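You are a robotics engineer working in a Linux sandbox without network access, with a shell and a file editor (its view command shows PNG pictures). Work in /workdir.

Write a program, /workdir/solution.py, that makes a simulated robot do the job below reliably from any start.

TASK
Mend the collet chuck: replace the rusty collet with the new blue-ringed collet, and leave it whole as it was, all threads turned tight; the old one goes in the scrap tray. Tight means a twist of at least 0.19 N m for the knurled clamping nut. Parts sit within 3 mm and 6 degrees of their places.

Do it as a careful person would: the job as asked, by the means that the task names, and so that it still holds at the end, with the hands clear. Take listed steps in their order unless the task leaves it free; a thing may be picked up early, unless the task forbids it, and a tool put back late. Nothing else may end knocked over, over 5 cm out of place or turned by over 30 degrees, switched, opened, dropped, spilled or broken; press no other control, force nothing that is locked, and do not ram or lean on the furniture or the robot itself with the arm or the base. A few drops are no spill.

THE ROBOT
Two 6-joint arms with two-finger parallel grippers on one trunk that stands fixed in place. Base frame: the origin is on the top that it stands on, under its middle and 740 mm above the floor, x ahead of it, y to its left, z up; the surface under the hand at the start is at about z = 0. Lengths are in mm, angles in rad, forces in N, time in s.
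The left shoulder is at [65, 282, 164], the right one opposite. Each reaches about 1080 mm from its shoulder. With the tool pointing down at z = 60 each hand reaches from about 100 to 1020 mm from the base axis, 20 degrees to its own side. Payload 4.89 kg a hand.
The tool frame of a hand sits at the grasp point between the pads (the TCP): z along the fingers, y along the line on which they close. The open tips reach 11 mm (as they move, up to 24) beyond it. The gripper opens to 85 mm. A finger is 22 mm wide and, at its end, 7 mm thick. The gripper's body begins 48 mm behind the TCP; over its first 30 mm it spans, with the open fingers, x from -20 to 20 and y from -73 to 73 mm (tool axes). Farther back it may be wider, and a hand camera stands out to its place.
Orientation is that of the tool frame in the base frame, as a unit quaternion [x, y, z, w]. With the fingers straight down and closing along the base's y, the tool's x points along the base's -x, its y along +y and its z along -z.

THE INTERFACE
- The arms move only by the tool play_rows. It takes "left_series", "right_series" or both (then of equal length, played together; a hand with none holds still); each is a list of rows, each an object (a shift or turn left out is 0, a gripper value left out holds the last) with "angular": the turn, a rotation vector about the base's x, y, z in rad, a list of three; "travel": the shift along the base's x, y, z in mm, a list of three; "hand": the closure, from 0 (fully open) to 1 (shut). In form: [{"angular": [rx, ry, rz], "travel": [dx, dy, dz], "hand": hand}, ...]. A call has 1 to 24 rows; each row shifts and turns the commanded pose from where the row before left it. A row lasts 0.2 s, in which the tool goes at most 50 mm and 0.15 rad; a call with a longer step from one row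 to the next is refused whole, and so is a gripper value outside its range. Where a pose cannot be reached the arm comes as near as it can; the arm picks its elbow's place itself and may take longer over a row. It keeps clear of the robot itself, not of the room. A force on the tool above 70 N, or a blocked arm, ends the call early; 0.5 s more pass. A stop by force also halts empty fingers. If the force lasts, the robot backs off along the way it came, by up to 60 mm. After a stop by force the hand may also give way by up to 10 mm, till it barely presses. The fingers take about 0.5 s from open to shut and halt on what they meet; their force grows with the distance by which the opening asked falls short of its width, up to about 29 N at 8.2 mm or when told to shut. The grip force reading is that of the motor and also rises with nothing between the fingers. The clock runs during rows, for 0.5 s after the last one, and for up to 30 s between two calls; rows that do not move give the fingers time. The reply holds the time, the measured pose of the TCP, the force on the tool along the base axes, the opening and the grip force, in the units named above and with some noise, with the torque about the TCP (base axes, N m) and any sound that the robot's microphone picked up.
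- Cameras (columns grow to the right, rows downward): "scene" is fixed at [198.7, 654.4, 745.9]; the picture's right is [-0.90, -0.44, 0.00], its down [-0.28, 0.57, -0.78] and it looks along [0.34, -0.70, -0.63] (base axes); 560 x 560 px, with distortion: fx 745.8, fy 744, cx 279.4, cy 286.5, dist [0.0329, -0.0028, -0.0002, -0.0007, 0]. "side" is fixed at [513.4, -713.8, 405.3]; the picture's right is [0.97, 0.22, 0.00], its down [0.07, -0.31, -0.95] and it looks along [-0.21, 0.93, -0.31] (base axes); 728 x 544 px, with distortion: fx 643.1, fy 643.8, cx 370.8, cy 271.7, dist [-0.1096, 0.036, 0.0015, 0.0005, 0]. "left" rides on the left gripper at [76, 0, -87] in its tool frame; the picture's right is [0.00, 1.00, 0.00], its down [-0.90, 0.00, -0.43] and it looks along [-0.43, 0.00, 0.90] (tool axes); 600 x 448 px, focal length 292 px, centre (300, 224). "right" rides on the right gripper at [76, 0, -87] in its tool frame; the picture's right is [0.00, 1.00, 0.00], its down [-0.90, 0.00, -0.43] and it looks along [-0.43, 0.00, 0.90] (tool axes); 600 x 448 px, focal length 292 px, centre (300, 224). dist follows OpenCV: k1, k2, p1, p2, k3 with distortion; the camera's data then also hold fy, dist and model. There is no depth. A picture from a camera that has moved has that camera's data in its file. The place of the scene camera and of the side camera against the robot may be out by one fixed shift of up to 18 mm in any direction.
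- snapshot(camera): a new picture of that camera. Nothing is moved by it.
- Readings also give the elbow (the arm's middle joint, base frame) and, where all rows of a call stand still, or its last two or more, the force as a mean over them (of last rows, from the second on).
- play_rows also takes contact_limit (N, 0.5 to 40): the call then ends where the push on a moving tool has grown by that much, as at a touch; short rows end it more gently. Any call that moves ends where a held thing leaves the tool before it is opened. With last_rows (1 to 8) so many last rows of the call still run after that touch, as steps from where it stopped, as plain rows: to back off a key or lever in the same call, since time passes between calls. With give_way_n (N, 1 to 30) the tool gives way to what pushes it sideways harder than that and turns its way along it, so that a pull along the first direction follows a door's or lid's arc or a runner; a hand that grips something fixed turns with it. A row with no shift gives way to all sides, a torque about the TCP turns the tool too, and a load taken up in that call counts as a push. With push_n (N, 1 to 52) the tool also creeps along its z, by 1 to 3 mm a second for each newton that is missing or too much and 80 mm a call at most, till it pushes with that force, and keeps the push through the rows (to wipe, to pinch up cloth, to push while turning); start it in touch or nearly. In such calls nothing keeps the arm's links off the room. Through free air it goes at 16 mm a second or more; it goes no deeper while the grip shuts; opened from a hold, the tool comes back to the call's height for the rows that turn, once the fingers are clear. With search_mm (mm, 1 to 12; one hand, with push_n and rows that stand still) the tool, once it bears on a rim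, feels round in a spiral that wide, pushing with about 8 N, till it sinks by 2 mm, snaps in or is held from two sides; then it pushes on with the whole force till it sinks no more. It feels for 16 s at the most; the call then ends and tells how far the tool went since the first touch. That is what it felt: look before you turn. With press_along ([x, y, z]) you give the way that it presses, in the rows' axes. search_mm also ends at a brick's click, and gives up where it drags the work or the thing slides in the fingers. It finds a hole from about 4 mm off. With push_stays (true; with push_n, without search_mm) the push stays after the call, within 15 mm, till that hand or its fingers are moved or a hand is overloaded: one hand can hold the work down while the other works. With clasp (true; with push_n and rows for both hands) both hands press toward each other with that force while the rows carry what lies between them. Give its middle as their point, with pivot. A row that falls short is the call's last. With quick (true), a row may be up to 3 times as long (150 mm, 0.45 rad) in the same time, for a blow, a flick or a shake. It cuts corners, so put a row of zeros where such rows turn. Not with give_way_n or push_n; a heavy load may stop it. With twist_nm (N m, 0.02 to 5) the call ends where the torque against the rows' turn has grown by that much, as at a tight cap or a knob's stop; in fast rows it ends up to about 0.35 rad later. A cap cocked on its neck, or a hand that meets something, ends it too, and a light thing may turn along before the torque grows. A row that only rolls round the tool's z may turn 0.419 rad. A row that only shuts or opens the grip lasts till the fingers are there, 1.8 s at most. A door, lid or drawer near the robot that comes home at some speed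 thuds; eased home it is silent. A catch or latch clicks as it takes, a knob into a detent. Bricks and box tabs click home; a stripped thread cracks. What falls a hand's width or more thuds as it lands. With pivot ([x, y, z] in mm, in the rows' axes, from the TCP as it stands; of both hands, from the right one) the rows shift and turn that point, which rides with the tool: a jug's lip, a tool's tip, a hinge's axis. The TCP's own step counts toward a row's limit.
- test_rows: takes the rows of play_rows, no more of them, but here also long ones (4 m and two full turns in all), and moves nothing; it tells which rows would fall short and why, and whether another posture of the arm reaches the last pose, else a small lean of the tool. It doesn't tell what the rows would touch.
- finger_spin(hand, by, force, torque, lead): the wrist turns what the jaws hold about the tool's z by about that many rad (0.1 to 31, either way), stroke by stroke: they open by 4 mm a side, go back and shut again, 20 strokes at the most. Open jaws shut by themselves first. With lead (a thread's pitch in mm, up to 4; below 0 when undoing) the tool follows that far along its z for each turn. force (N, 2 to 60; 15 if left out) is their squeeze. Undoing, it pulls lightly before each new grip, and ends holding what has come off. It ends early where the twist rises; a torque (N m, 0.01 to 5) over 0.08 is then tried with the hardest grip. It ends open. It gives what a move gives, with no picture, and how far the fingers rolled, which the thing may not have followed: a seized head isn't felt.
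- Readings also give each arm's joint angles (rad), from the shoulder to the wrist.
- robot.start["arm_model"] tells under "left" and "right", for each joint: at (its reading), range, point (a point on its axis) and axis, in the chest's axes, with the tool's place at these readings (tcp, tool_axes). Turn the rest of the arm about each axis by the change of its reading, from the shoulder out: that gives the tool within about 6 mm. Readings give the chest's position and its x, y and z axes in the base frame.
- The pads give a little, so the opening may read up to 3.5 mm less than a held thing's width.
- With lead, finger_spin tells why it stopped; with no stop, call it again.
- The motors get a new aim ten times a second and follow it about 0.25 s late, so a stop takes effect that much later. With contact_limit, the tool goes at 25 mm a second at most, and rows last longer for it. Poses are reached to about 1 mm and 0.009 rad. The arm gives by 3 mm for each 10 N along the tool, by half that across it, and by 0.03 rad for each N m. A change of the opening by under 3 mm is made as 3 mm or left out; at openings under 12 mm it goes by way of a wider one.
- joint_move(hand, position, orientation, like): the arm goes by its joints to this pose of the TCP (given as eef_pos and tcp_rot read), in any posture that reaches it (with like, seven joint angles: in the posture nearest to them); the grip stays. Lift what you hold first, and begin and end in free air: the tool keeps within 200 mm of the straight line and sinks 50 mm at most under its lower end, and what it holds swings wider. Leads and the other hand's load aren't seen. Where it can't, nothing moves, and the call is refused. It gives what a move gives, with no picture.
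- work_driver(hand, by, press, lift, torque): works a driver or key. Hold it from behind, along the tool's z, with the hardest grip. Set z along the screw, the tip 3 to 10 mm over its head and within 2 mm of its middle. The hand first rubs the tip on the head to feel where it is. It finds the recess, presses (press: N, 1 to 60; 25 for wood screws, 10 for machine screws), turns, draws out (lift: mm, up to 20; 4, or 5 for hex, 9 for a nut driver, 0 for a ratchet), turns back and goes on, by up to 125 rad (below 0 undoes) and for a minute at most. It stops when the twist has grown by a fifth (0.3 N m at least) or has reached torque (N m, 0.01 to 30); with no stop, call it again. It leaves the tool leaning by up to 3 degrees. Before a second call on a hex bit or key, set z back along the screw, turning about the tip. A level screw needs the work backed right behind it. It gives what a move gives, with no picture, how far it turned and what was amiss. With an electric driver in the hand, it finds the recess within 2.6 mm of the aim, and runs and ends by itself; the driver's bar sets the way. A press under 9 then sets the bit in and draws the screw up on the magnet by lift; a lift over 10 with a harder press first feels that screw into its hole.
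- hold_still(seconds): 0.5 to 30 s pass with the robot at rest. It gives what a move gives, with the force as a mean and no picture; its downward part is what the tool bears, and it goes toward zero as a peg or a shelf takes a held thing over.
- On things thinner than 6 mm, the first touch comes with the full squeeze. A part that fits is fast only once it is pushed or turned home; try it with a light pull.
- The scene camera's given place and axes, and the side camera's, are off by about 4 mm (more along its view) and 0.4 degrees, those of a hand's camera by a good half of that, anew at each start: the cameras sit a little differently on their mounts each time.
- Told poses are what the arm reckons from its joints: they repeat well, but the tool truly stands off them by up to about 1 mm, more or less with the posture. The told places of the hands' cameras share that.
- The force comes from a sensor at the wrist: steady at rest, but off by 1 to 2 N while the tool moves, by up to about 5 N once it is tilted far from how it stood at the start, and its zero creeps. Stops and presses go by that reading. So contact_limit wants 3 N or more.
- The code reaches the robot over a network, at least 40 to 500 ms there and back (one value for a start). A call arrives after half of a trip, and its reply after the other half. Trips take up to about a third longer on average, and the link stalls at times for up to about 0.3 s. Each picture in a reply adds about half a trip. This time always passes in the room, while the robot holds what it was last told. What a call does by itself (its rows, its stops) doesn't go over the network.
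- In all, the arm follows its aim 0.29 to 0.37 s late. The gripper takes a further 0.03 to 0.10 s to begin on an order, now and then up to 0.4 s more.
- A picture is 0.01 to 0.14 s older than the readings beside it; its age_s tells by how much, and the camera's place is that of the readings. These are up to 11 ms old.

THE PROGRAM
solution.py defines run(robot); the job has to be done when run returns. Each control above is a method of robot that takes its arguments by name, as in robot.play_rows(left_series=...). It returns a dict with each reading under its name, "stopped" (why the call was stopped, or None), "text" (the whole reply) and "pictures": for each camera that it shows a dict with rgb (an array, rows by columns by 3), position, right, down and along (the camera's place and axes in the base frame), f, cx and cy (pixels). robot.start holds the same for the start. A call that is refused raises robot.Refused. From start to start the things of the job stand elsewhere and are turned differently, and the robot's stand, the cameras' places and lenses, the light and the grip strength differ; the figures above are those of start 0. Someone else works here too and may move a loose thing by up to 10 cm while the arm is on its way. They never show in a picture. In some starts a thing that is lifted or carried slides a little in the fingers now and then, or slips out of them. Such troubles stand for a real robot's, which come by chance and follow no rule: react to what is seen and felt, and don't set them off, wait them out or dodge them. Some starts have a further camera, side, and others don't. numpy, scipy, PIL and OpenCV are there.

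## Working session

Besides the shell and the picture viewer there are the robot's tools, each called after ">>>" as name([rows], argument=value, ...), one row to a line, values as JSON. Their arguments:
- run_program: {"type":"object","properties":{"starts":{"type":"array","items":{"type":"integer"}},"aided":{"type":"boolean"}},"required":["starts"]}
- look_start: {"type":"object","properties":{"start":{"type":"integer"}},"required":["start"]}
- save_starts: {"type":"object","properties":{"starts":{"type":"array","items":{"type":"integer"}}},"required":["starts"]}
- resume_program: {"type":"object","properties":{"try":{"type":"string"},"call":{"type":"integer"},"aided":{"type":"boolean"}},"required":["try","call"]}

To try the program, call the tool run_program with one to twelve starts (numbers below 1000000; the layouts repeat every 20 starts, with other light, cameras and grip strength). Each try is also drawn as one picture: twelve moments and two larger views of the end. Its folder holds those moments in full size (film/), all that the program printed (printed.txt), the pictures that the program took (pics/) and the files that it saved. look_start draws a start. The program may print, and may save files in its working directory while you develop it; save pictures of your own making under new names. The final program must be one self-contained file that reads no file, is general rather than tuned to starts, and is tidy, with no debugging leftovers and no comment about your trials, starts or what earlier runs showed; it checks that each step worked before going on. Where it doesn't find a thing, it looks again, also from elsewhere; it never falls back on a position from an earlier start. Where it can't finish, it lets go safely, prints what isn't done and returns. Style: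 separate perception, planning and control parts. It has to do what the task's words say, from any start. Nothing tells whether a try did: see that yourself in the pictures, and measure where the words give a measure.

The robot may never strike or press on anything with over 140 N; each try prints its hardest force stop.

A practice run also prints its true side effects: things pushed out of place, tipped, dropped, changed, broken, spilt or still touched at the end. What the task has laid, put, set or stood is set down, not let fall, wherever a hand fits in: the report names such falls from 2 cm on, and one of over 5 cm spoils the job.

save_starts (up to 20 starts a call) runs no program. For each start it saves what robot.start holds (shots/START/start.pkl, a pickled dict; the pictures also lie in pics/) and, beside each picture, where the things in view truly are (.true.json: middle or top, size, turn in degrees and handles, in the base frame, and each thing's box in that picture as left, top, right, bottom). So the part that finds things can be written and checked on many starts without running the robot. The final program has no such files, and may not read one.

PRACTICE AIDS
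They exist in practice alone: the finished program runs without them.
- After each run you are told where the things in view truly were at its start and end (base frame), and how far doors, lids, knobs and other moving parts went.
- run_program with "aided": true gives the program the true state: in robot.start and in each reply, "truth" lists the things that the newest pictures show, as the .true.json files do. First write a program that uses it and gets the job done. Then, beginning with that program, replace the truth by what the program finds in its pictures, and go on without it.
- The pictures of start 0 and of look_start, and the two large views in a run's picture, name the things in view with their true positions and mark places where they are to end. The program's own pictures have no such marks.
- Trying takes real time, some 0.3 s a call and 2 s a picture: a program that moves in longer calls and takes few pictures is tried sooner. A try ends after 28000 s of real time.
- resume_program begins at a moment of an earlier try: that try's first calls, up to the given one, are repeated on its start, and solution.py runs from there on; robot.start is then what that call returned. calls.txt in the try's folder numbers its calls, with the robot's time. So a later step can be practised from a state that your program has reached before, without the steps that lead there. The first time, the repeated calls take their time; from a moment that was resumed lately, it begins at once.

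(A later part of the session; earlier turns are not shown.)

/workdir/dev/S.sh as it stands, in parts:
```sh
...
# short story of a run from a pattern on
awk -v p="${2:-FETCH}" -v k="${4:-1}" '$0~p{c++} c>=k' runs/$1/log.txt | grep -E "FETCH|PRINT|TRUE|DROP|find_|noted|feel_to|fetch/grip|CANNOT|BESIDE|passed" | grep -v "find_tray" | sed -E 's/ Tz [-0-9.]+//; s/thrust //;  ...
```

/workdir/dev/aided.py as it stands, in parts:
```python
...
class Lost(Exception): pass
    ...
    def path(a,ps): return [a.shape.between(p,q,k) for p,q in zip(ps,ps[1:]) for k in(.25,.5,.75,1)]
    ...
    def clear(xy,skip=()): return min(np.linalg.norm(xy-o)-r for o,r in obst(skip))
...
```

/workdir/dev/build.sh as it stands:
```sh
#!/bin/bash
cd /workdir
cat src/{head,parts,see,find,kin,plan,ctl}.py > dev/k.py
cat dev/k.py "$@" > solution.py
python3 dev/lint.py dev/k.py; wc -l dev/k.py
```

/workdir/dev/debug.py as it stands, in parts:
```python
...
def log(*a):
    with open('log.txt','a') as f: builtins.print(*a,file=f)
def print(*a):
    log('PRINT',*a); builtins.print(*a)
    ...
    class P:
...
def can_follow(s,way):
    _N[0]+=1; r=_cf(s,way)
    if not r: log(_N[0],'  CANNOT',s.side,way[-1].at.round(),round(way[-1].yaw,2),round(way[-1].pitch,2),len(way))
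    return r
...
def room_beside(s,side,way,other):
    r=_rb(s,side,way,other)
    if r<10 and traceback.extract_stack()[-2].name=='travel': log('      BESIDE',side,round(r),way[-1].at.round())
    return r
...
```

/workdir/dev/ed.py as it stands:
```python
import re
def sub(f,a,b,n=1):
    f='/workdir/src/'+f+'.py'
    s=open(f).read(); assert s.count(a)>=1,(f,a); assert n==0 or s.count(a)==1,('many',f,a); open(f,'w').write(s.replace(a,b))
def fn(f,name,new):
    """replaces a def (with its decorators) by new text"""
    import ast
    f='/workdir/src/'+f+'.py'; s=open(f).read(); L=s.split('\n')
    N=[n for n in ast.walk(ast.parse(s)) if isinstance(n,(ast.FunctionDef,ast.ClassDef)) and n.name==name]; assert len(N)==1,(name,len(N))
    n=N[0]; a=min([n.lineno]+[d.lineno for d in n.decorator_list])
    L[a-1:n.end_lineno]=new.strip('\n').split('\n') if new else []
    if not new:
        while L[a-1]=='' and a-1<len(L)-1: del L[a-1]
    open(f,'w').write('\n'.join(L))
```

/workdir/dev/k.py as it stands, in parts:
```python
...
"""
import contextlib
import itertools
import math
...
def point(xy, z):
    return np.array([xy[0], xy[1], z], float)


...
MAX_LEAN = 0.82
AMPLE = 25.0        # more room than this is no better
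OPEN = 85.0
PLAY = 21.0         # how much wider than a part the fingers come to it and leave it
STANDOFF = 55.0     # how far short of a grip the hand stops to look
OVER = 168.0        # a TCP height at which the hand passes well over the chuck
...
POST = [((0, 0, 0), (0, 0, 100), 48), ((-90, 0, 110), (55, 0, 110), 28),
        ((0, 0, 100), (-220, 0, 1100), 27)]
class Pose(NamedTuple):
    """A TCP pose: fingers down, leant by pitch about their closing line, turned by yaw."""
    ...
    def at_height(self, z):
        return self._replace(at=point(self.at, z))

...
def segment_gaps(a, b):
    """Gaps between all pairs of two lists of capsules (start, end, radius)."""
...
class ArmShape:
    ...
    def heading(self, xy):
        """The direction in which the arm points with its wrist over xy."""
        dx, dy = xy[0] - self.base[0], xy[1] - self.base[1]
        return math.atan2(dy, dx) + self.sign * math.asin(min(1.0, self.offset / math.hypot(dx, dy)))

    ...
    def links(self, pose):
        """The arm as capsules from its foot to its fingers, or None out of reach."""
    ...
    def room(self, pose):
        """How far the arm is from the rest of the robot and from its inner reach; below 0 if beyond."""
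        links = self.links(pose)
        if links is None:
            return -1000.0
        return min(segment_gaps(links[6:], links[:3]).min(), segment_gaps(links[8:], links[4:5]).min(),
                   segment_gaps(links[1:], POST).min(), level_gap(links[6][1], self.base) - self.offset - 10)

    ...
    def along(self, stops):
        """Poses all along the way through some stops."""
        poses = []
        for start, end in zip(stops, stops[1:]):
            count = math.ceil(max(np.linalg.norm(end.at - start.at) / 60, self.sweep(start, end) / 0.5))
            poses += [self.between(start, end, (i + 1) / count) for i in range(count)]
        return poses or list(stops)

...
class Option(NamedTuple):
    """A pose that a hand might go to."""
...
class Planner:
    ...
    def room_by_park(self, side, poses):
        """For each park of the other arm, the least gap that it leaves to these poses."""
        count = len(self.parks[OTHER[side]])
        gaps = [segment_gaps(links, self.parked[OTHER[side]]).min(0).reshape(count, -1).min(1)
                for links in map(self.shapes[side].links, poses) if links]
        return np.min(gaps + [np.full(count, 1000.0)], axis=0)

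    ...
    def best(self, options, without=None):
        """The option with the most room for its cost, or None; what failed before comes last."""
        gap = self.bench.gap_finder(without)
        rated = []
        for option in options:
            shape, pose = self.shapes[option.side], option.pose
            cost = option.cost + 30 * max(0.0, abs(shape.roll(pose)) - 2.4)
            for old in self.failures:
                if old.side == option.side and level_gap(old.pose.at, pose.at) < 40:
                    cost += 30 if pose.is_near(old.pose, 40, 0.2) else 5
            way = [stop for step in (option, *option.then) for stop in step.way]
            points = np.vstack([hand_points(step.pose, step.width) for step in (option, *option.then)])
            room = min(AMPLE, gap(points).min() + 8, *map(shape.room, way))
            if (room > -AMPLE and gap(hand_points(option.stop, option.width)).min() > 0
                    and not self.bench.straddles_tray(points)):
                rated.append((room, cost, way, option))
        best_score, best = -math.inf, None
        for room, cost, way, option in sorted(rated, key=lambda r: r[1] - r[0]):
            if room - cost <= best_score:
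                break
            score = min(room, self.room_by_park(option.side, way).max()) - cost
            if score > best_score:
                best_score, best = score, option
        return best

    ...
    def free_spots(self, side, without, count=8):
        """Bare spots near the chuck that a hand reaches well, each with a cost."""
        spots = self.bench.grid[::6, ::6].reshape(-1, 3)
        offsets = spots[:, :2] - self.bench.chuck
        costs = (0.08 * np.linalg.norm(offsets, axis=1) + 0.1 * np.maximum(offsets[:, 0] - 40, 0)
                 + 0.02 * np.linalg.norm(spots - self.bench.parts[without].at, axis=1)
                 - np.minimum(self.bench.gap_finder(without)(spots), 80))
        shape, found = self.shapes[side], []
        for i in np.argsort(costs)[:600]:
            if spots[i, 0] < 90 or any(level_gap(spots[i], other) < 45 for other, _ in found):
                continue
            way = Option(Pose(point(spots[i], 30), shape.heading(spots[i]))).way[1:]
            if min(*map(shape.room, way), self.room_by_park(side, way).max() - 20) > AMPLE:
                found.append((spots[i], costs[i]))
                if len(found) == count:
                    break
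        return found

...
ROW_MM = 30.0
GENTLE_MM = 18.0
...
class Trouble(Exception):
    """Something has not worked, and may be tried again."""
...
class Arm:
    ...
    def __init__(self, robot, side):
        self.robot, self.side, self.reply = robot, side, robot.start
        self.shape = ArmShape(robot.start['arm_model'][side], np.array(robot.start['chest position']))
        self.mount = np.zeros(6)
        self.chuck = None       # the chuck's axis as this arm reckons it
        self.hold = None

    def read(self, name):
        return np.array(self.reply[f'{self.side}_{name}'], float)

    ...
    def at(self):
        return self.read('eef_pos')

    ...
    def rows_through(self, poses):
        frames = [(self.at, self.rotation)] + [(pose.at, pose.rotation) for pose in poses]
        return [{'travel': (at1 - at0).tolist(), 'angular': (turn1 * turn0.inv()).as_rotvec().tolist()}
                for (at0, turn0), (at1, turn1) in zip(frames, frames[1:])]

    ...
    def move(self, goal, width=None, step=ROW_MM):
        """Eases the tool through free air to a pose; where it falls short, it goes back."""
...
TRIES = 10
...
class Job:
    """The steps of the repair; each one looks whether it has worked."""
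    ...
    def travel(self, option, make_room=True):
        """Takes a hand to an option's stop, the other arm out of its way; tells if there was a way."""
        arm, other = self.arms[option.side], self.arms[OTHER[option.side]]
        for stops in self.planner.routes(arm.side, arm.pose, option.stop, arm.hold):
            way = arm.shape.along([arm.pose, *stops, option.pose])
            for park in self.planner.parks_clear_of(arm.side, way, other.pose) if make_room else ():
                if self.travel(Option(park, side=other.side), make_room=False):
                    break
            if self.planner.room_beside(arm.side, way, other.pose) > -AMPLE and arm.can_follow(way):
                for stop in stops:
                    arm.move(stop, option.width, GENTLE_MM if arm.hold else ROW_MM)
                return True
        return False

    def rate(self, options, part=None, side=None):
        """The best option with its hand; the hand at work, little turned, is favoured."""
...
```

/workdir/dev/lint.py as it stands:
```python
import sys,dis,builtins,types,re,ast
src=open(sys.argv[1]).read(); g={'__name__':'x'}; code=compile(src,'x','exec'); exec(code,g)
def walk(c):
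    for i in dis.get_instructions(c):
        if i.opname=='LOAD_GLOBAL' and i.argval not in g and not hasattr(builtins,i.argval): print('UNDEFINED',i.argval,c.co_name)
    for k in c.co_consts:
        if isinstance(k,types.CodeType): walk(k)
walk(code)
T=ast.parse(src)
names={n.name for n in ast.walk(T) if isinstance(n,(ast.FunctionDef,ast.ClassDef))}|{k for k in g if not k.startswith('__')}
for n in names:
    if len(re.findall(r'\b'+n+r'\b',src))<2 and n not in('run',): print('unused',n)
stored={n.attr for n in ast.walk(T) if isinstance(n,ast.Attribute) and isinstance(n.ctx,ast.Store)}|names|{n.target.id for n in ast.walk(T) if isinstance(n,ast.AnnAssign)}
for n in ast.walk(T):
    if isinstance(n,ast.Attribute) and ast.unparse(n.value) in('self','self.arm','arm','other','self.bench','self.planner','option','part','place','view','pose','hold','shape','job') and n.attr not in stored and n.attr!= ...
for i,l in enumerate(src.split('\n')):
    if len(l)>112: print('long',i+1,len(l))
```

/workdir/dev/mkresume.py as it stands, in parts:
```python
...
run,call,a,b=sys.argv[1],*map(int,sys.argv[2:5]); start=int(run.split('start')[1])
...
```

```bash
cd /workdir; cp -r src dev/src_023; awk '/PRINT The new collet/{c=1} c' runs/023_start31/log.txt | sed -E 's/ F \[[^]]*\]//; s/ Tz [-0-9.]+//; s/ +/ /g' | cut -c1-120 | grep -v LOOK | uniq | head -75
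```

```text
PRINT The new collet: it slipped out of the fingers.
136 l run/recover/grip 371.4 [440.6, 241.3, 148.8] -0.28 -0.0 w 54.5 
 find_loose new collet [447.4, 272.1, 22.0] tilt 0.00 fit 0.64 col 0.94 (0.2s)
FETCH new collet at call 137
139 l travel/travel/move 375.2 [440.2, 241.2, 339.8] -0.28 0.0 w 85.2 
140 l travel/travel/move 379.3 [373.6, 551.9, 340.2] 0.8 -0.0 w 85.2 
142 r go/travel/move 385.0 [449.5, 157.1, 395.0] 0.69 0.01 w 54.0 
143 r go/travel/move 387.9 [447.1, 272.4, 340.4] 0.79 0.0 w 54.0 
144 r go/travel/move 391.2 [446.9, 272.6, 111.1] 0.79 -0.0 w 54.0 
 find_loose new collet [447.6, 272.8, 22.0] tilt 0.00 fit 0.60 col 0.96 (0.3s)
146 r reach_for/close_in/feel_to 394.7 [448.1, 272.2, 55.9] 0.79 -0.0 w 54.0 
 find_loose new collet [447.9, 272.8, 22.0] tilt 0.00 fit 0.59 col 1.00 (0.2s)
148 r fetch/fetch/grip 396.2 [448.0, 272.2, 56.4] 0.79 -0.0 w 32.0 
150 r go/travel/move 399.2 [448.2, 272.2, 148.2] 0.79 -0.0 w 32.0 
151 r go/travel/move 404.5 [320.3, 50.0, 148.4] 0.79 0.0 w 32.0 
152 r go/travel/move 405.9 [320.5, 50.1, 145.2] 0.78 -0.0 w 32.0 
 find_held new collet [320.7, 50.4, 110.2] tilt 0.00 fit 0.59 d [-0.1, 0.1, -1.1] col 1.00 (0.5s)
154 r fit/stand_on/move 407.9 [320.5, 50.1, 145.3] 0.78 -0.0 w 32.0 
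155 r fit/stand_on/feel_to 411.5 [320.4, 49.7, 103.6] 0.78 -0.01 w 32.0 stopped in row 15 (right hand): the force on the
156 r stand_on/let_go/grip 412.7 [320.6, 48.5, 103.8] 0.78 -0.01 w 54.5 
157 r let_go/back_off/move 414.7 [319.8, 48.0, 158.5] 0.78 0.0 w 54.5 
 find_on_chuck new collet [320.7, 49.8, 67.9] tilt 0.01 fit 0.56 d [0.4, -0.2, -1.1] col 0.96 (0.1s)
PRINT Done: put in the new collet.
FETCH thrust ring at call 158
160 r go/travel/move 416.6 [319.7, 47.9, 168.0] 0.78 0.0 w 62.5 
161 r go/travel/move 422.2 [254.8, 175.2, 168.3] -0.35 0.74 w 62.5 
162 r go/travel/move 423.8 [251.5, 179.3, 168.1] -0.39 0.77 w 62.5 
163 r go/travel/move 425.9 [251.7, 179.6, 63.3] -0.39 0.76 w 62.5 
 find_loose thrust ring [205.3, 199.2, 4.7] tilt 0.00 fit 0.61 col 0.91 (0.2s)
 find_again thrust ring [205.2, 199.2, 4.7] tilt 3.10 fit 0.80 col 0.80 (0.0s)
 noted [205.2, 199.2, 4.7] tilt 3.10 fit 0.80
165 r reach_for/close_in/feel_to 429.6 [215.5, 195.4, 23.8] -0.39 0.76 w 62.5 
 find_loose thrust ring [205.2, 199.5, 4.7] tilt 0.00 fit 0.58 col 0.28 (0.2s)
 find_again thrust ring [205.2, 199.4, 4.7] tilt 3.08 fit 0.88 col 0.37 (0.0s)
 noted [205.2, 199.4, 4.7] tilt 3.08 fit 0.88
167 r fetch/fetch/grip 431.9 [215.7, 195.3, 24.1] -0.39 0.76 w 39.5 
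169 l travel/travel/move 437.7 [266.9, 576.8, 639.7] 1.19 -0.0 w 85.2 
171 r go/travel/move 440.2 [215.6, 195.2, 100.7] -0.39 0.76 w 39.5 
172 r go/travel/move 445.5 [82.2, 177.4, 100.7] -0.39 -0.82 w 39.5 
173 r go/travel/move 446.9 [82.2, 177.4, 94.4] -0.39 -0.82 w 39.5 
 find_held thrust ring [99.9, 170.1, 83.8] tilt 1.63 hd -0.39 fit 0.69 d [-0.1, -0.1, 0.1] col 1.00 (0.3s)
 is_bare True (0.0s)
175 r set_aside/stand_on/move 448.7 [82.3, 177.5, 94.3] -0.39 -0.83 w 39.5 
176 r set_aside/stand_on/feel_to 453.1 [82.8, 177.5, 31.1] -0.39 -0.83 w 39.5 stopped in row 19 (right hand): the force 
177 r stand_on/let_go/grip 454.2 [82.8, 177.5, 31.2] -0.39 -0.82 w 62.0 
178 r let_go/back_off/move 456.2 [44.5, 193.3, 69.0] -0.39 -0.82 w 62.0 
 find_loose thrust ring [106.2, 176.8, 20.1] tilt 1.51 hd -0.26 fit 0.64 col 0.99 (5.1s)
 noted [106.2, 176.8, 20.1] tilt 1.51 hd -0.26 fit 0.64
FETCH thrust ring at call 179
181 r go/travel/move 463.7 [44.7, 192.6, 168.1] -0.39 -0.82 w 62.0 
182 r go/travel/move 469.2 [154.7, 164.5, 167.8] -0.26 0.77 w 62.0 
183 r go/travel/move 470.2 [154.7, 164.5, 167.7] -0.26 0.77 w 62.0 
184 r go/travel/move 472.1 [154.8, 163.4, 71.6] -0.27 0.77 w 62.0 
 find_loose thrust ring [103.9, 177.7, 20.0] tilt 1.51 hd -0.41 fit 0.47 col 0.54 (4.1s)
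 find_again thrust ring [103.9, 177.9, 20.3] tilt 1.58 hd -0.39 fit 0.58 col 0.56 (0.0s)
 noted [103.9, 177.9, 20.3] tilt 1.58 hd -0.39 fit 0.58
186 r reach_for/close_in/feel_to 479.6 [115.7, 175.1, 32.5] -0.27 0.77 w 62.0 
 find_loose thrust ring None (4.0s)
 find_again thrust ring [104.1, 177.7, 20.3] tilt 1.56 hd -0.40 fit 0.52 col 0.98 (0.0s)
 noted [104.1, 177.7, 20.3] tilt 1.56 hd -0.40 fit 0.52
188 r fetch/fetch/grip 484.8 [115.7, 175.0, 32.5] -0.27 0.77 w 40.5 
190 r go/travel/move 488.1 [115.4, 175.2, 98.7] -0.27 0.77 w 40.5 
191 r go/travel/move 493.3 [214.0, 191.4, 99.3] -0.27 -0.8 w 40.5 
192 r go/travel/move 494.7 [214.1, 191.3, 86.7] -0.26 -0.79 w 40.5 
 find_held thrust ring None (0.3s)
 is_bare True (0.0s)
194 r set_aside/stand_on/move 496.5 [214.1, 191.4, 86.8] -0.26 -0.79 w 40.5 
195 r set_aside/stand_on/feel_to 501.0 [214.6, 191.2, 23.9] -0.26 -0.79 w 40.5 stopped in row 19 (right hand): the force
196 r stand_on/let_go/grip 502.1 [214.6, 191.2, 23.8] -0.26 -0.79 w 62.5 
197 r let_go/back_off/move 504.1 [177.2, 201.1, 62.6] -0.26 -0.79 w 62.5 
 find_loose thrust ring [226.1, 187.8, 4.7] tilt 0.00 fit 0.64 col 0.98 (0.4s)
FETCH thrust ring at call 198
 BESIDE right -2 [226. 188. 23.]
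199 CANNOT right [226. 188. 23.] 0.0 0.0 8
200 CANNOT right [226. 188. 23.] 0.0 0.0 15
```

```bash
cd /workdir; ls runs/023_start31/film | tail -4; python3 -c "
import cv2
im=cv2.imread('runs/023_start31/film.png'); cv2.imwrite('dev/a.jpg',im[600:])"
```

```text
08_385s.png
09_453s.png
10_561s.png
11_636s.png
```

View /workdir/dev/a.jpg

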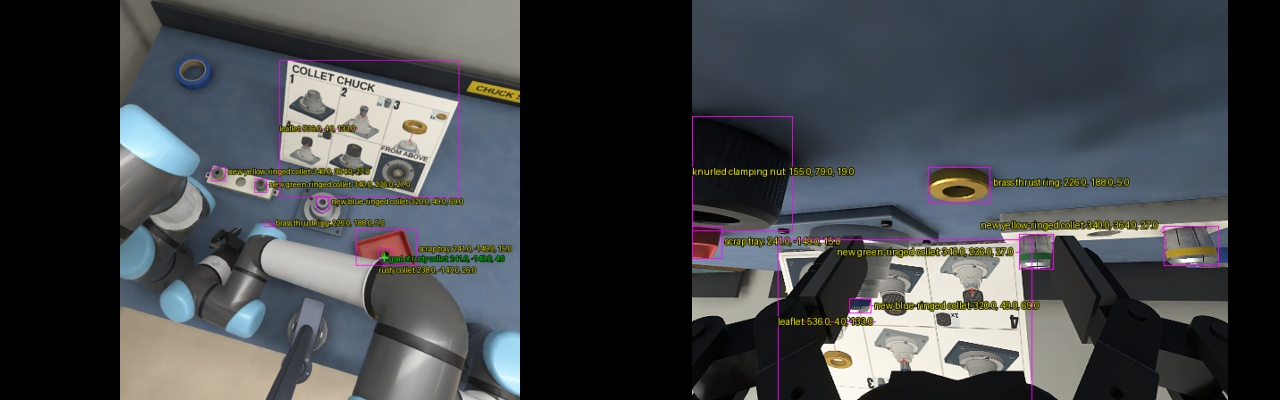

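```bash
cd /workdir; awk '/FETCH thrust ring at call 198/{c=1} c' runs/023_start31/log.txt | sed -E 's/ F \[[^]]*\]//; s/ Tz [-0-9.]+//; s/^[0-9]+ +CANNOT/CANNOT/; s/ +/ /g' | cut -c1-100 | sort | uniq -c | sort -rn | head -14; tail -4 runs/023_start31/log.txt | cut -c1-200; cat dev/mkresume.py; grep -n "^19[6-9]\|^20[0-1]" runs/023_start31/calls.txt | cut -c1-400
```

```text
     72 CANNOT right [ 473. -269. 340.] 0.04 0.0 20
     72 CANNOT right [ 379. -303. 340.] -0.06 0.0 20
     72 CANNOT right [ 304. -331. 340.] -0.19 0.0 21
     72 CANNOT right [ 274. -273. 340.] 0.06 0.0 20
     34  BESIDE right -32 [ 473. -269. 340.]
     34  BESIDE right -32 [ 379. -303. 340.]
     34  BESIDE right -32 [ 304. -331. 340.]
     34  BESIDE right -32 [ 274. -273. 340.]
     24  BESIDE right -33 [ 473. -269. 340.]
     24  BESIDE right -33 [ 379. -303. 340.]
     24  BESIDE right -33 [ 304. -331. 340.]
     24  BESIDE right -33 [ 274. -273. 340.]
     10 CANNOT right [ 473. -269. 340.] 0.04 0.0 15
     10 CANNOT right [ 379. -303. 340.] -0.06 0.0 15
PRINT Stopped: call cap. Not done: put on the thrust ring; put on the nut and tighten it.
656 l run/stand_clear/move 632.9 [267.4, 577.4, 639.7] 1.19 0.0 F [-0.6, 0.2, -0.1] Tz 0.0 w 85.2  
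657 r run/stand_clear/move 634.7 [177.1, 200.9, 128.0] -0.26 -0.79 F [-0.3, 0.4, -0.9] Tz 0.01 w 85.2  
658 r run/stand_clear/move 636.4 [176.9, 201.4, 63.0] -0.26 -0.79 F [-0.7, -0.4, -0.3] Tz 0.11 w 85.2  
# mkresume.py run call first_step last_step  -> dev/resume.py
import sys,re,base64,zlib; sys.path.insert(0,'dev')
from common import *
from k import *
run,call,a,b=sys.argv[1],*map(int,sys.argv[2:5]); start=int(run.split('start')[1])
f=f'runs/{run}/states.pkl'
if os.path.exists(f):
    S=pickle.load(open(f,'rb')); S=S[max(n for n in S if n<=call)]
else:
    V={n:m for n,m in views(run).items() if n<=call}; B=BenchMap(); S=dict(parts={},arms={},on=0.0)
    for n,m in V.items():
        if 'views_from' in m['who']: B.add(vw(m))
        S['arms'][m['side']]=(m['mount'],m['chuck']); S['arm']=m['side']
        for key,p in (('blue',NEW),('rusty',OLD),('brass',RING),('nut',NUT)):
            t=tplace(m,key)
            if t: S['parts'][p.name]=(np.array(t['centre'],float),UP,0.0)
        t=tplace(m,'tray')
        if t: S['tray']=(point(t['centre'],4),UP,1.0)
    cal=[eval(l.split('calibrate')[1].split('  (')[0].strip()) for l in open(f'runs/{run}/log.txt') if 'calibrate' in l]
    order=[]
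    for m in V.values():
        if 'measure_chuck' in m['who'] and m['side'] not in order: order.append(m['side'])
    for side,c in zip(order,cal): S['arms'][side]=(np.array(c[0]),np.array(c[1]))
    S.update(free=np.packbits(B.free),chuck=np.array(cal[-1][1]))
d=pickle.load(open(f'shots/{start%20}/start.pkl','rb')); S['model']=d['arm_model']
open('dev/resume.py','w').write(f'''
import base64,zlib
_S=pickle.loads(zlib.decompress(base64.b64decode({base64.b64encode(zlib.compress(pickle.dumps(S)))!r})))
_N[0]={call}; CAP[0]={call}+300
_init=Job.__init__
def init(s,robot):
    robot.start.setdefault('arm_model',_S['model']); _init(s,robot); b=s.bench
    b.free=np.unpackbits(_S['free'])[:b.free.size].reshape(b.free.shape)>0; b.chuck=_S['chuck']; b.tray=Place(*_S['tray'])
    b.parts={{p:Place(*_S['parts'][p.name]) for p in (NEW,OLD,RING,NUT)}}
    for k,(m,c) in _S['arms'].items(): s.arms[k].mount,s.arms[k].chuck=m,c
    s.arm=s.arms[_S['arm']]; s.screwed_on=_S['on']; s.option=Option(s.arm.pose)
Job.__init__=init
_steps0=Job.steps
Job.steps=lambda s:_steps0(s)[{a}:{b}+1]
''')
196:196 502.1 s play_rows
197:197 504.1 s play_rows
198:198 504.2 s snapshot
199:199 505.0 s test_rows
200:200 505.2 s test_rows
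201:201 505.5 s test_rows
```

```bash
cd /workdir; python3 dev/mkresume.py 023_start31 198 5 5; cat > dev/probe.py <<'E'

def run(robot):
    job=Job(robot); a=job.arms['right']; o=job.arms['left']; p=a.pose; P=job.planner
    def t(name,stops):
        way=a.shape.along([p]+stops)
        r=robot.test_rows(right_series=a.rows_through(way))
        builtins.print(name,[(round(a.shape.room(w)),round(P.room_beside('right',[w],o.pose))) for w in [p]+way],r['text'][:330])
    t('up',[p.at_height(z) for z in (90,120,145,168)])
    t('up+right',[p.at_height(168)._replace(pitch=0)])
    t('up30,right',[p.at_height(95),p.at_height(168)._replace(pitch=0)])
    L=a.shape.links(p.at_height(168)); M=o.shape.links(o.pose)
    builtins.print(segment_gaps(L,M)[4:8,:4].round(), segment_gaps(L,POST).min(1).round())
E
dev/build.sh dev/debug.py dev/resume.py dev/probe.py
```

```text
ATTR? sum 515
1629 dev/k.py
```

>>> resume_program(try="023_start31", call=198)

```text
start 31: the program ran to its end; ended at 505 s after 3 calls; force stops 0; side effects: none; picture: runs/024_start31/film.png
truly, at the start (base frame, mm): new blue-ringed collet middle [423.0, 299.0, 22.0], turned 60.0 degrees; brass thrust ring middle [320.0, 50.0, 94.0], turned -90.0 degrees; knurled clamping nut middle [320.0, 50.0, 85.0], turned -90.0 degrees; rusty collet middle [320.0, 50.0, 69.0], turned -90.0 degrees; scrap tray top [241.0, -149.0, 4.0], turned -59.0 degrees; leaflet middle [536.0, 4.0, 133.0], turned -91.0 degrees; new yellow-ringed collet middle [340.0, 364.0, 27.0], turned -90.0 degrees; masking tape middle [660.0, 570.0, 13.0], turned -72.0 degrees; new green-ringed collet middle [340.0, 236.0, 27.0], turned -90.0 degrees; scrap tray middle [241.0, -149.0, 15.0], turned -59.0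 degrees
truly, at the end (base frame, mm): new blue-ringed collet middle [320.0, 49.0, 69.0], turned 30.0 degrees; brass thrust ring middle [226.0, 188.0, 5.0], turned -58.0 degrees; knurled clamping nut middle [155.0, 79.0, 19.0], turned -42.0 degrees; rusty collet middle [238.0, -147.0, 26.0], turned -113.0 degrees; scrap tray top [241.0, -149.0, 4.0], turned -59.0 degrees; new green-ringed collet middle [340.0, 236.0, 27.0], turned -90.0 degrees; new yellow-ringed collet middle [340.0, 364.0, 27.0], turned -90.0 degrees; scrap tray middle [241.0, -149.0, 15.0], turned -59.0 degrees; leaflet middle [536.0, 4.0, 133.0], turned -91.0 degrees
up [(46, 40), (46, 28), (46, 23), (46, 24), (46, 18)] right hand would fall short: row 3, 4 (row 3: the arm would meet the other arm; short by 19.0 mm and 0.0 rad; no clear posture reaches the last pose from here; it does with the tool turned by [0.175, 0.14, 0.122] rad about the base axes)
up+right [(46, 40), (76, 18), (133, -4)] right hand would fall short: row 1, 2 (row 1: the arm would meet the other arm; short by 8.0 mm and 0.052 rad; no clear posture reaches the last pose from here; it does with the tool turned by [0.07, 0.244, 0.0] rad about the base axes)
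up30,right [(46, 40), (46, 27), (79, 14), (133, -4)] right hand would fall short: row 2, 3 (row 2: the arm would meet the other arm; short by 20.0 mm and 0.209 rad; no clear posture reaches the last pose from here; it does with the tool turned by [0.07, 0.244, 0.0] rad about the base axes)
[[236. 196.  84. 141.]
 [218. 193.  83. 141.]
 [134. 139.  66. 129.]
 [103.  69.  41. 114.]] [304. 300. 120. 102. 109.  83.  59. 181. 180. 148. 159.]
```

```bash
cd /workdir; python3 - <<'E'
import sys; sys.path.insert(0,'dev')
from ed import *
fn('ctl','go','''
    def come_out(self):
        """Takes the lower hand up over the chuck; if it is hemmed in, back the way it came first."""
        arm = min(self.arms.values(), key=lambda arm: arm.at[2])
        hub = Option(Pose(point(self.bench.chuck, OVER), arm.shape.heading(self.bench.chuck)), side=arm.side)
        while not self.travel(hub) and arm.trail:
            stop = arm.trail.pop()
            if arm.can_follow(arm.shape.along([arm.pose, stop])):
                arm.move(stop, step=GENTLE_MM)
            else:
                arm.trail.clear()

    def go(self, options, part=None, side=None):
        """Goes to the best option that a hand can get to, and gives it."""
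        for failed in range(min(2 * len(options), TRIES)):
            if failed == 3:
                self.come_out()
            option = self.rate(options, part, side)
            if option is None:
                break
            self.arm, self.option = self.arms[option.side], option
            if self.travel(option):
                return option
            self.planner.failures.append(option)
        raise Trouble('no hand can get there')
''')
sub('ctl','''GENTLE_MM if arm.hold else ROW_MM)
''','''GENTLE_MM if arm.hold else ROW_MM)
                    arm.trail.append(stop)
''')
sub('ctl','''        self.hold = None

    def read''','''        self.hold = None
        self.trail = collections.deque(maxlen=16)

    def read''')
sub('ctl',"self.chuck = None       # the chuck's axis as this arm reckons it","self.chuck = None                           # the chuck's axis as this arm reckons it")
sub('ctl',"collections.deque(maxlen=16)\n","collections.deque(maxlen=16)   # its last stops in free air\n")
sub('head','import contextlib\n','import collections\nimport contextlib\n')
E
python3 dev/mkresume.py 023_start31 158 5 6; dev/build.sh dev/debug.py dev/resume.py
```

```text
ATTR? sum 516
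1641 dev/k.py
```

>>> resume_program(try="023_start31", call=158)

```text
start 31: the program ran to its end; ended at 724 s after 95 calls; force stops 0; side effects: none; picture: runs/025_start31/film.png
truly, at the start (base frame, mm): new blue-ringed collet middle [423.0, 299.0, 22.0], turned 60.0 degrees; brass thrust ring middle [320.0, 50.0, 94.0], turned -90.0 degrees; knurled clamping nut middle [320.0, 50.0, 85.0], turned -90.0 degrees; rusty collet middle [320.0, 50.0, 69.0], turned -90.0 degrees; scrap tray top [241.0, -149.0, 4.0], turned -59.0 degrees; leaflet middle [536.0, 4.0, 133.0], turned -91.0 degrees; new yellow-ringed collet middle [340.0, 364.0, 27.0], turned -90.0 degrees; masking tape middle [660.0, 570.0, 13.0], turned -72.0 degrees; new green-ringed collet middle [340.0, 236.0, 27.0], turned -90.0 degrees; scrap tray middle [241.0, -149.0, 15.0], turned -59.0 degrees
truly, at the end (base frame, mm): new blue-ringed collet middle [320.0, 49.0, 69.0], turned 30.0 degrees; brass thrust ring middle [321.0, 50.0, 94.0], turned -62.0 degrees; knurled clamping nut middle [320.0, 50.0, 85.0], turned -43.0 degrees; rusty collet middle [238.0, -147.0, 26.0], turned -113.0 degrees; scrap tray top [241.0, -149.0, 4.0], turned -59.0 degrees; leaflet middle [536.0, 4.0, 133.0], turned -91.0 degrees; scrap tray middle [241.0, -149.0, 15.0], turned -59.0 degrees; new green-ringed collet middle [340.0, 236.0, 27.0], turned -90.0 degrees; new yellow-ringed collet middle [340.0, 364.0, 27.0], turned -90.0 degrees
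Done: put on the thrust ring.
Done: put on the nut and tighten it.
The nut bore a twist of 0.58 N m.
```

```bash
cd /workdir; grep -E "FETCH|come_out|CANNOT|feel_to" runs/025_start31/log.txt | sed -E 's/ F \[.*//; s/ +/ /g' | cut -c1-100 | head -50
```

```text
FETCH thrust ring at call 158
165 r reach_for/close_in/feel_to 429.6 [215.9, 194.3, 23.8] -0.39 0.77
176 r set_aside/stand_on/feel_to 455.5 [81.9, 177.9, 32.0] -0.4 -0.82
FETCH thrust ring at call 179
188 r reach_for/close_in/feel_to 487.3 [114.4, 171.6, 31.1] -0.4 0.77
197 r set_aside/stand_on/feel_to 508.8 [90.1, 174.4, 23.9] -0.4 -0.79
FETCH thrust ring at call 200
206 r reach_for/close_in/feel_to 524.4 [100.9, 169.3, 23.0] 0.0 -0.0
215 r fit/stand_on/feel_to 540.8 [321.7, 50.0, 113.0] 0.0 -0.0
FETCH nut at call 218
223 r reach_for/close_in/feel_to 553.3 [155.4, 79.2, 29.9] 0.0 0.0
232 r fit/stand_on/feel_to 569.3 [320.8, 49.8, 101.7] 0.0 0.01
243 l screw_on/close_in/feel_to 594.7 [320.6, 48.7, 101.1] -0.79 -0.0
```

```bash
cd /workdir; python3 - <<'E'
import sys,re; sys.path.insert(0,'dev')
from ed import *
sub('plan','''            score = min(room, self.room_by_park(option.side, way).max()) - cost''','''            score = min(room, self.room_by_park(option.side, way).max() - KEEP_OFF) - cost''')
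sub('plan','self.room_by_park(side, way).max() - 20)','self.room_by_park(side, way).max() - KEEP_OFF)')
sub('kin',"AMPLE = 25.0        # more room than this is no better\n","AMPLE = 25.0        # more room than this is no better\nKEEP_OFF = 20.0     # what the arms keep between each other by themselves\n")
T=[]
for l in open('runs/023_start31/log.txt'):
    m=re.match(r'(\d+) r go/travel/move \S+ (\[.*?\]) (\S+) (\S+)',l)
    if m and int(m[1])<198: T.append((eval(m[2]),float(m[3]),float(m[4])))
open('dev/probe.py','w').write(f'''
_init2=Job.__init__
def init2(s,robot):
    _init2(s,robot); s.arms['right'].trail.extend(Pose(np.array(a),y,p) for a,y,p in {T!r})
Job.__init__=init2
''')
E
dev/build.sh; python3 dev/mkresume.py 023_start31 198 5 5; dev/build.sh dev/debug.py dev/resume.py dev/probe.py
```

```text
ATTR? sum 516
1642 dev/k.py
ATTR? sum 516
1642 dev/k.py
```

>>> resume_program(try="023_start31", call=198)

```text
start 31: the program ran to its end; ended at 585 s after 75 calls; force stops 0; side effects: none; picture: runs/026_start31/film.png
truly, at the start (base frame, mm): new blue-ringed collet middle [423.0, 299.0, 22.0], turned 60.0 degrees; brass thrust ring middle [320.0, 50.0, 94.0], turned -90.0 degrees; knurled clamping nut middle [320.0, 50.0, 85.0], turned -90.0 degrees; rusty collet middle [320.0, 50.0, 69.0], turned -90.0 degrees; scrap tray top [241.0, -149.0, 4.0], turned -59.0 degrees; leaflet middle [536.0, 4.0, 133.0], turned -91.0 degrees; new yellow-ringed collet middle [340.0, 364.0, 27.0], turned -90.0 degrees; masking tape middle [660.0, 570.0, 13.0], turned -72.0 degrees; new green-ringed collet middle [340.0, 236.0, 27.0], turned -90.0 degrees; scrap tray middle [241.0, -149.0, 15.0], turned -59.0 degrees
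truly, at the end (base frame, mm): new blue-ringed collet middle [320.0, 50.0, 69.0], turned 30.0 degrees; brass thrust ring middle [321.0, 50.0, 94.0], turned -107.0 degrees; knurled clamping nut middle [155.0, 79.0, 19.0], turned -42.0 degrees; rusty collet middle [238.0, -147.0, 26.0], turned -113.0 degrees; scrap tray top [241.0, -149.0, 4.0], turned -59.0 degrees; leaflet middle [536.0, 4.0, 133.0], turned -91.0 degrees; new green-ringed collet middle [340.0, 236.0, 27.0], turned -90.0 degrees; scrap tray middle [241.0, -149.0, 15.0], turned -59.0 degrees; new yellow-ringed collet middle [340.0, 364.0, 27.0], turned -90.0 degrees
The thrust ring: it slipped out of the fingers.
The thrust ring: it slipped out of the fingers.
Done: put on the thrust ring.
The nut bore a twist of 0.00 N m.
```

```bash
cd /workdir; grep -E "FETCH|come_out|CANNOT|feel_to" runs/026_start31/log.txt | sed -E 's/ F \[.*//; s/ +/ /g' | cut -c1-100 | head -50
```

```text
FETCH thrust ring at call 198
199 CANNOT right [226. 188. 23.] 0.39 0.0 9
200 CANNOT right [226. 188. 23.] 0.39 0.0 16
201 CANNOT right [ 274. -273. 340.] 0.06 0.0 20
202 CANNOT right [ 379. -303. 340.] -0.06 0.0 20
203 CANNOT right [ 304. -331. 340.] -0.19 0.0 21
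204 CANNOT right [ 473. -269. 340.] 0.04 0.0 20
205 CANNOT right [ 274. -273. 340.] 0.06 0.0 20
206 CANNOT right [ 379. -303. 340.] -0.06 0.0 20
207 CANNOT right [ 304. -331. 340.] -0.19 0.0 21
208 CANNOT right [ 473. -269. 340.] 0.04 0.0 20
209 CANNOT right [ 274. -273. 340.] 0.06 0.0 20
210 CANNOT right [ 379. -303. 340.] -0.06 0.0 20
211 CANNOT right [ 304. -331. 340.] -0.19 0.0 21
212 CANNOT right [ 473. -269. 340.] 0.04 0.0 20
213 CANNOT right [ 274. -273. 340.] 0.06 0.0 20
214 CANNOT right [ 379. -303. 340.] -0.06 0.0 20
215 CANNOT right [ 304. -331. 340.] -0.19 0.0 21
216 CANNOT right [ 473. -269. 340.] 0.04 0.0 20
217 CANNOT right [320. 49. 168.] 0.81 0.0 8
218 CANNOT right [320. 49. 168.] 0.81 0.0 11
220 r go/come_out/move 509.9 [214.4, 192.1, 86.7] -0.26 -0.8
221 CANNOT right [320. 49. 168.] 0.81 0.0 7
222 CANNOT right [320. 49. 168.] 0.81 0.0 10
224 r go/come_out/move 511.7 [213.8, 190.6, 99.5] -0.27 -0.8
225 CANNOT right [320. 49. 168.] 0.81 0.0 7
226 CANNOT right [320. 49. 168.] 0.81 0.0 10
228 r go/come_out/move 517.3 [115.2, 175.3, 98.4] -0.27 0.77
230 r come_out/travel/move 519.2 [115.0, 175.1, 168.4] -0.27 0.77
231 r come_out/travel/move 524.7 [297.8, 70.4, 168.5] 0.67 0.1
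232 r come_out/travel/move 527.1 [320.1, 49.8, 168.4] 0.81 0.0
237 r reach_for/close_in/feel_to 535.6 [226.3, 187.5, 22.8] 1.18 0.0
FETCH thrust ring at call 244
248 r reach_for/close_in/feel_to 549.2 [225.5, 188.4, 22.8] 1.18 -0.0
FETCH thrust ring at call 255
259 r reach_for/close_in/feel_to 562.7 [225.5, 188.1, 22.5] 1.18 0.0
268 r fit/stand_on/feel_to 577.0 [321.0, 50.2, 112.5] 0.39 -0.0
```

```bash
cd /workdir; awk '$1>=237 && $1<=262 && $2=="r"' runs/026_start31/log.txt | sed -E 's/ +/ /g' | cut -c1-190
```

```text
237 r reach_for/close_in/feel_to 535.6 [226.3, 187.5, 22.8] 1.18 0.0 F [-0.1, 0.5, 0.1] Tz -0.03 w 62.5 
239 r fetch/fetch/grip 537.8 [226.3, 187.4, 23.1] 1.18 0.0 F [-0.4, 0.5, 0.5] Tz -0.02 w 40.8 
241 r go/travel/move 539.9 [226.0, 187.2, 77.6] 1.18 -0.0 F [-0.4, 0.2, -0.4] Tz -0.04 w 0.0 stopped in row 6 (right hand): the held thing left the tool; the commanded 
242 r run/recover/grip 541.2 [226.0, 187.2, 77.8] 1.18 -0.0 F [-0.3, 0.5, -0.6] Tz -0.03 w 62.5 
243 r recover/back_off/move 543.2 [226.1, 187.1, 132.2] 1.18 -0.0 F [-0.4, 0.6, -0.1] Tz -0.03 w 62.5 
246 r go/travel/move 545.5 [226.0, 188.3, 78.2] 1.18 -0.0 F [-0.1, 0.4, 0.1] Tz 0.0 w 62.5 
248 r reach_for/close_in/feel_to 549.2 [225.5, 188.4, 22.8] 1.18 -0.0 F [-0.4, 0.4, 0.1] Tz -0.01 w 62.5 
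250 r fetch/fetch/grip 551.4 [225.5, 188.2, 23.2] 1.18 -0.0 F [0.0, 0.6, 0.5] Tz -0.01 w 40.5 
252 r go/travel/move 553.4 [225.4, 188.1, 72.9] 1.18 0.0 F [-0.8, 0.1, -1.0] Tz -0.04 w 0.0 stopped in row 5 (right hand): the held thing left the tool; the commanded 
253 r run/recover/grip 554.7 [225.6, 188.2, 73.1] 1.18 0.0 F [-0.5, 0.2, -0.6] Tz -0.04 w 62.5 
254 r recover/back_off/move 556.7 [225.5, 187.9, 128.0] 1.18 0.0 F [-0.4, 0.5, -0.5] Tz -0.02 w 62.5 
257 r go/travel/move 559.0 [225.7, 188.2, 78.1] 1.18 0.0 F [-0.3, 0.5, 0.1] Tz 0.0 w 62.5 
259 r reach_for/close_in/feel_to 562.7 [225.5, 188.1, 22.5] 1.18 0.0 F [-0.5, 0.6, 0.5] Tz 0.01 w 62.5 
261 r fetch/fetch/grip 564.2 [225.5, 188.1, 22.8] 1.17 -0.0 F [-0.8, -0.2, 1.1] Tz -0.01 w 40.5 
```

```bash
cd /workdir; grep -c "KEEP_OFF" src/*.py; grep -c come_out src/ctl.py; cp -r src dev/src_026; dev/build.sh dev/debug.py
```

```text
src/ctl.py:0
src/find.py:0
src/head.py:0
src/kin.py:1
src/parts.py:0
src/plan.py:2
src/see.py:0
2
ATTR? sum 516
1642 dev/k.py
```

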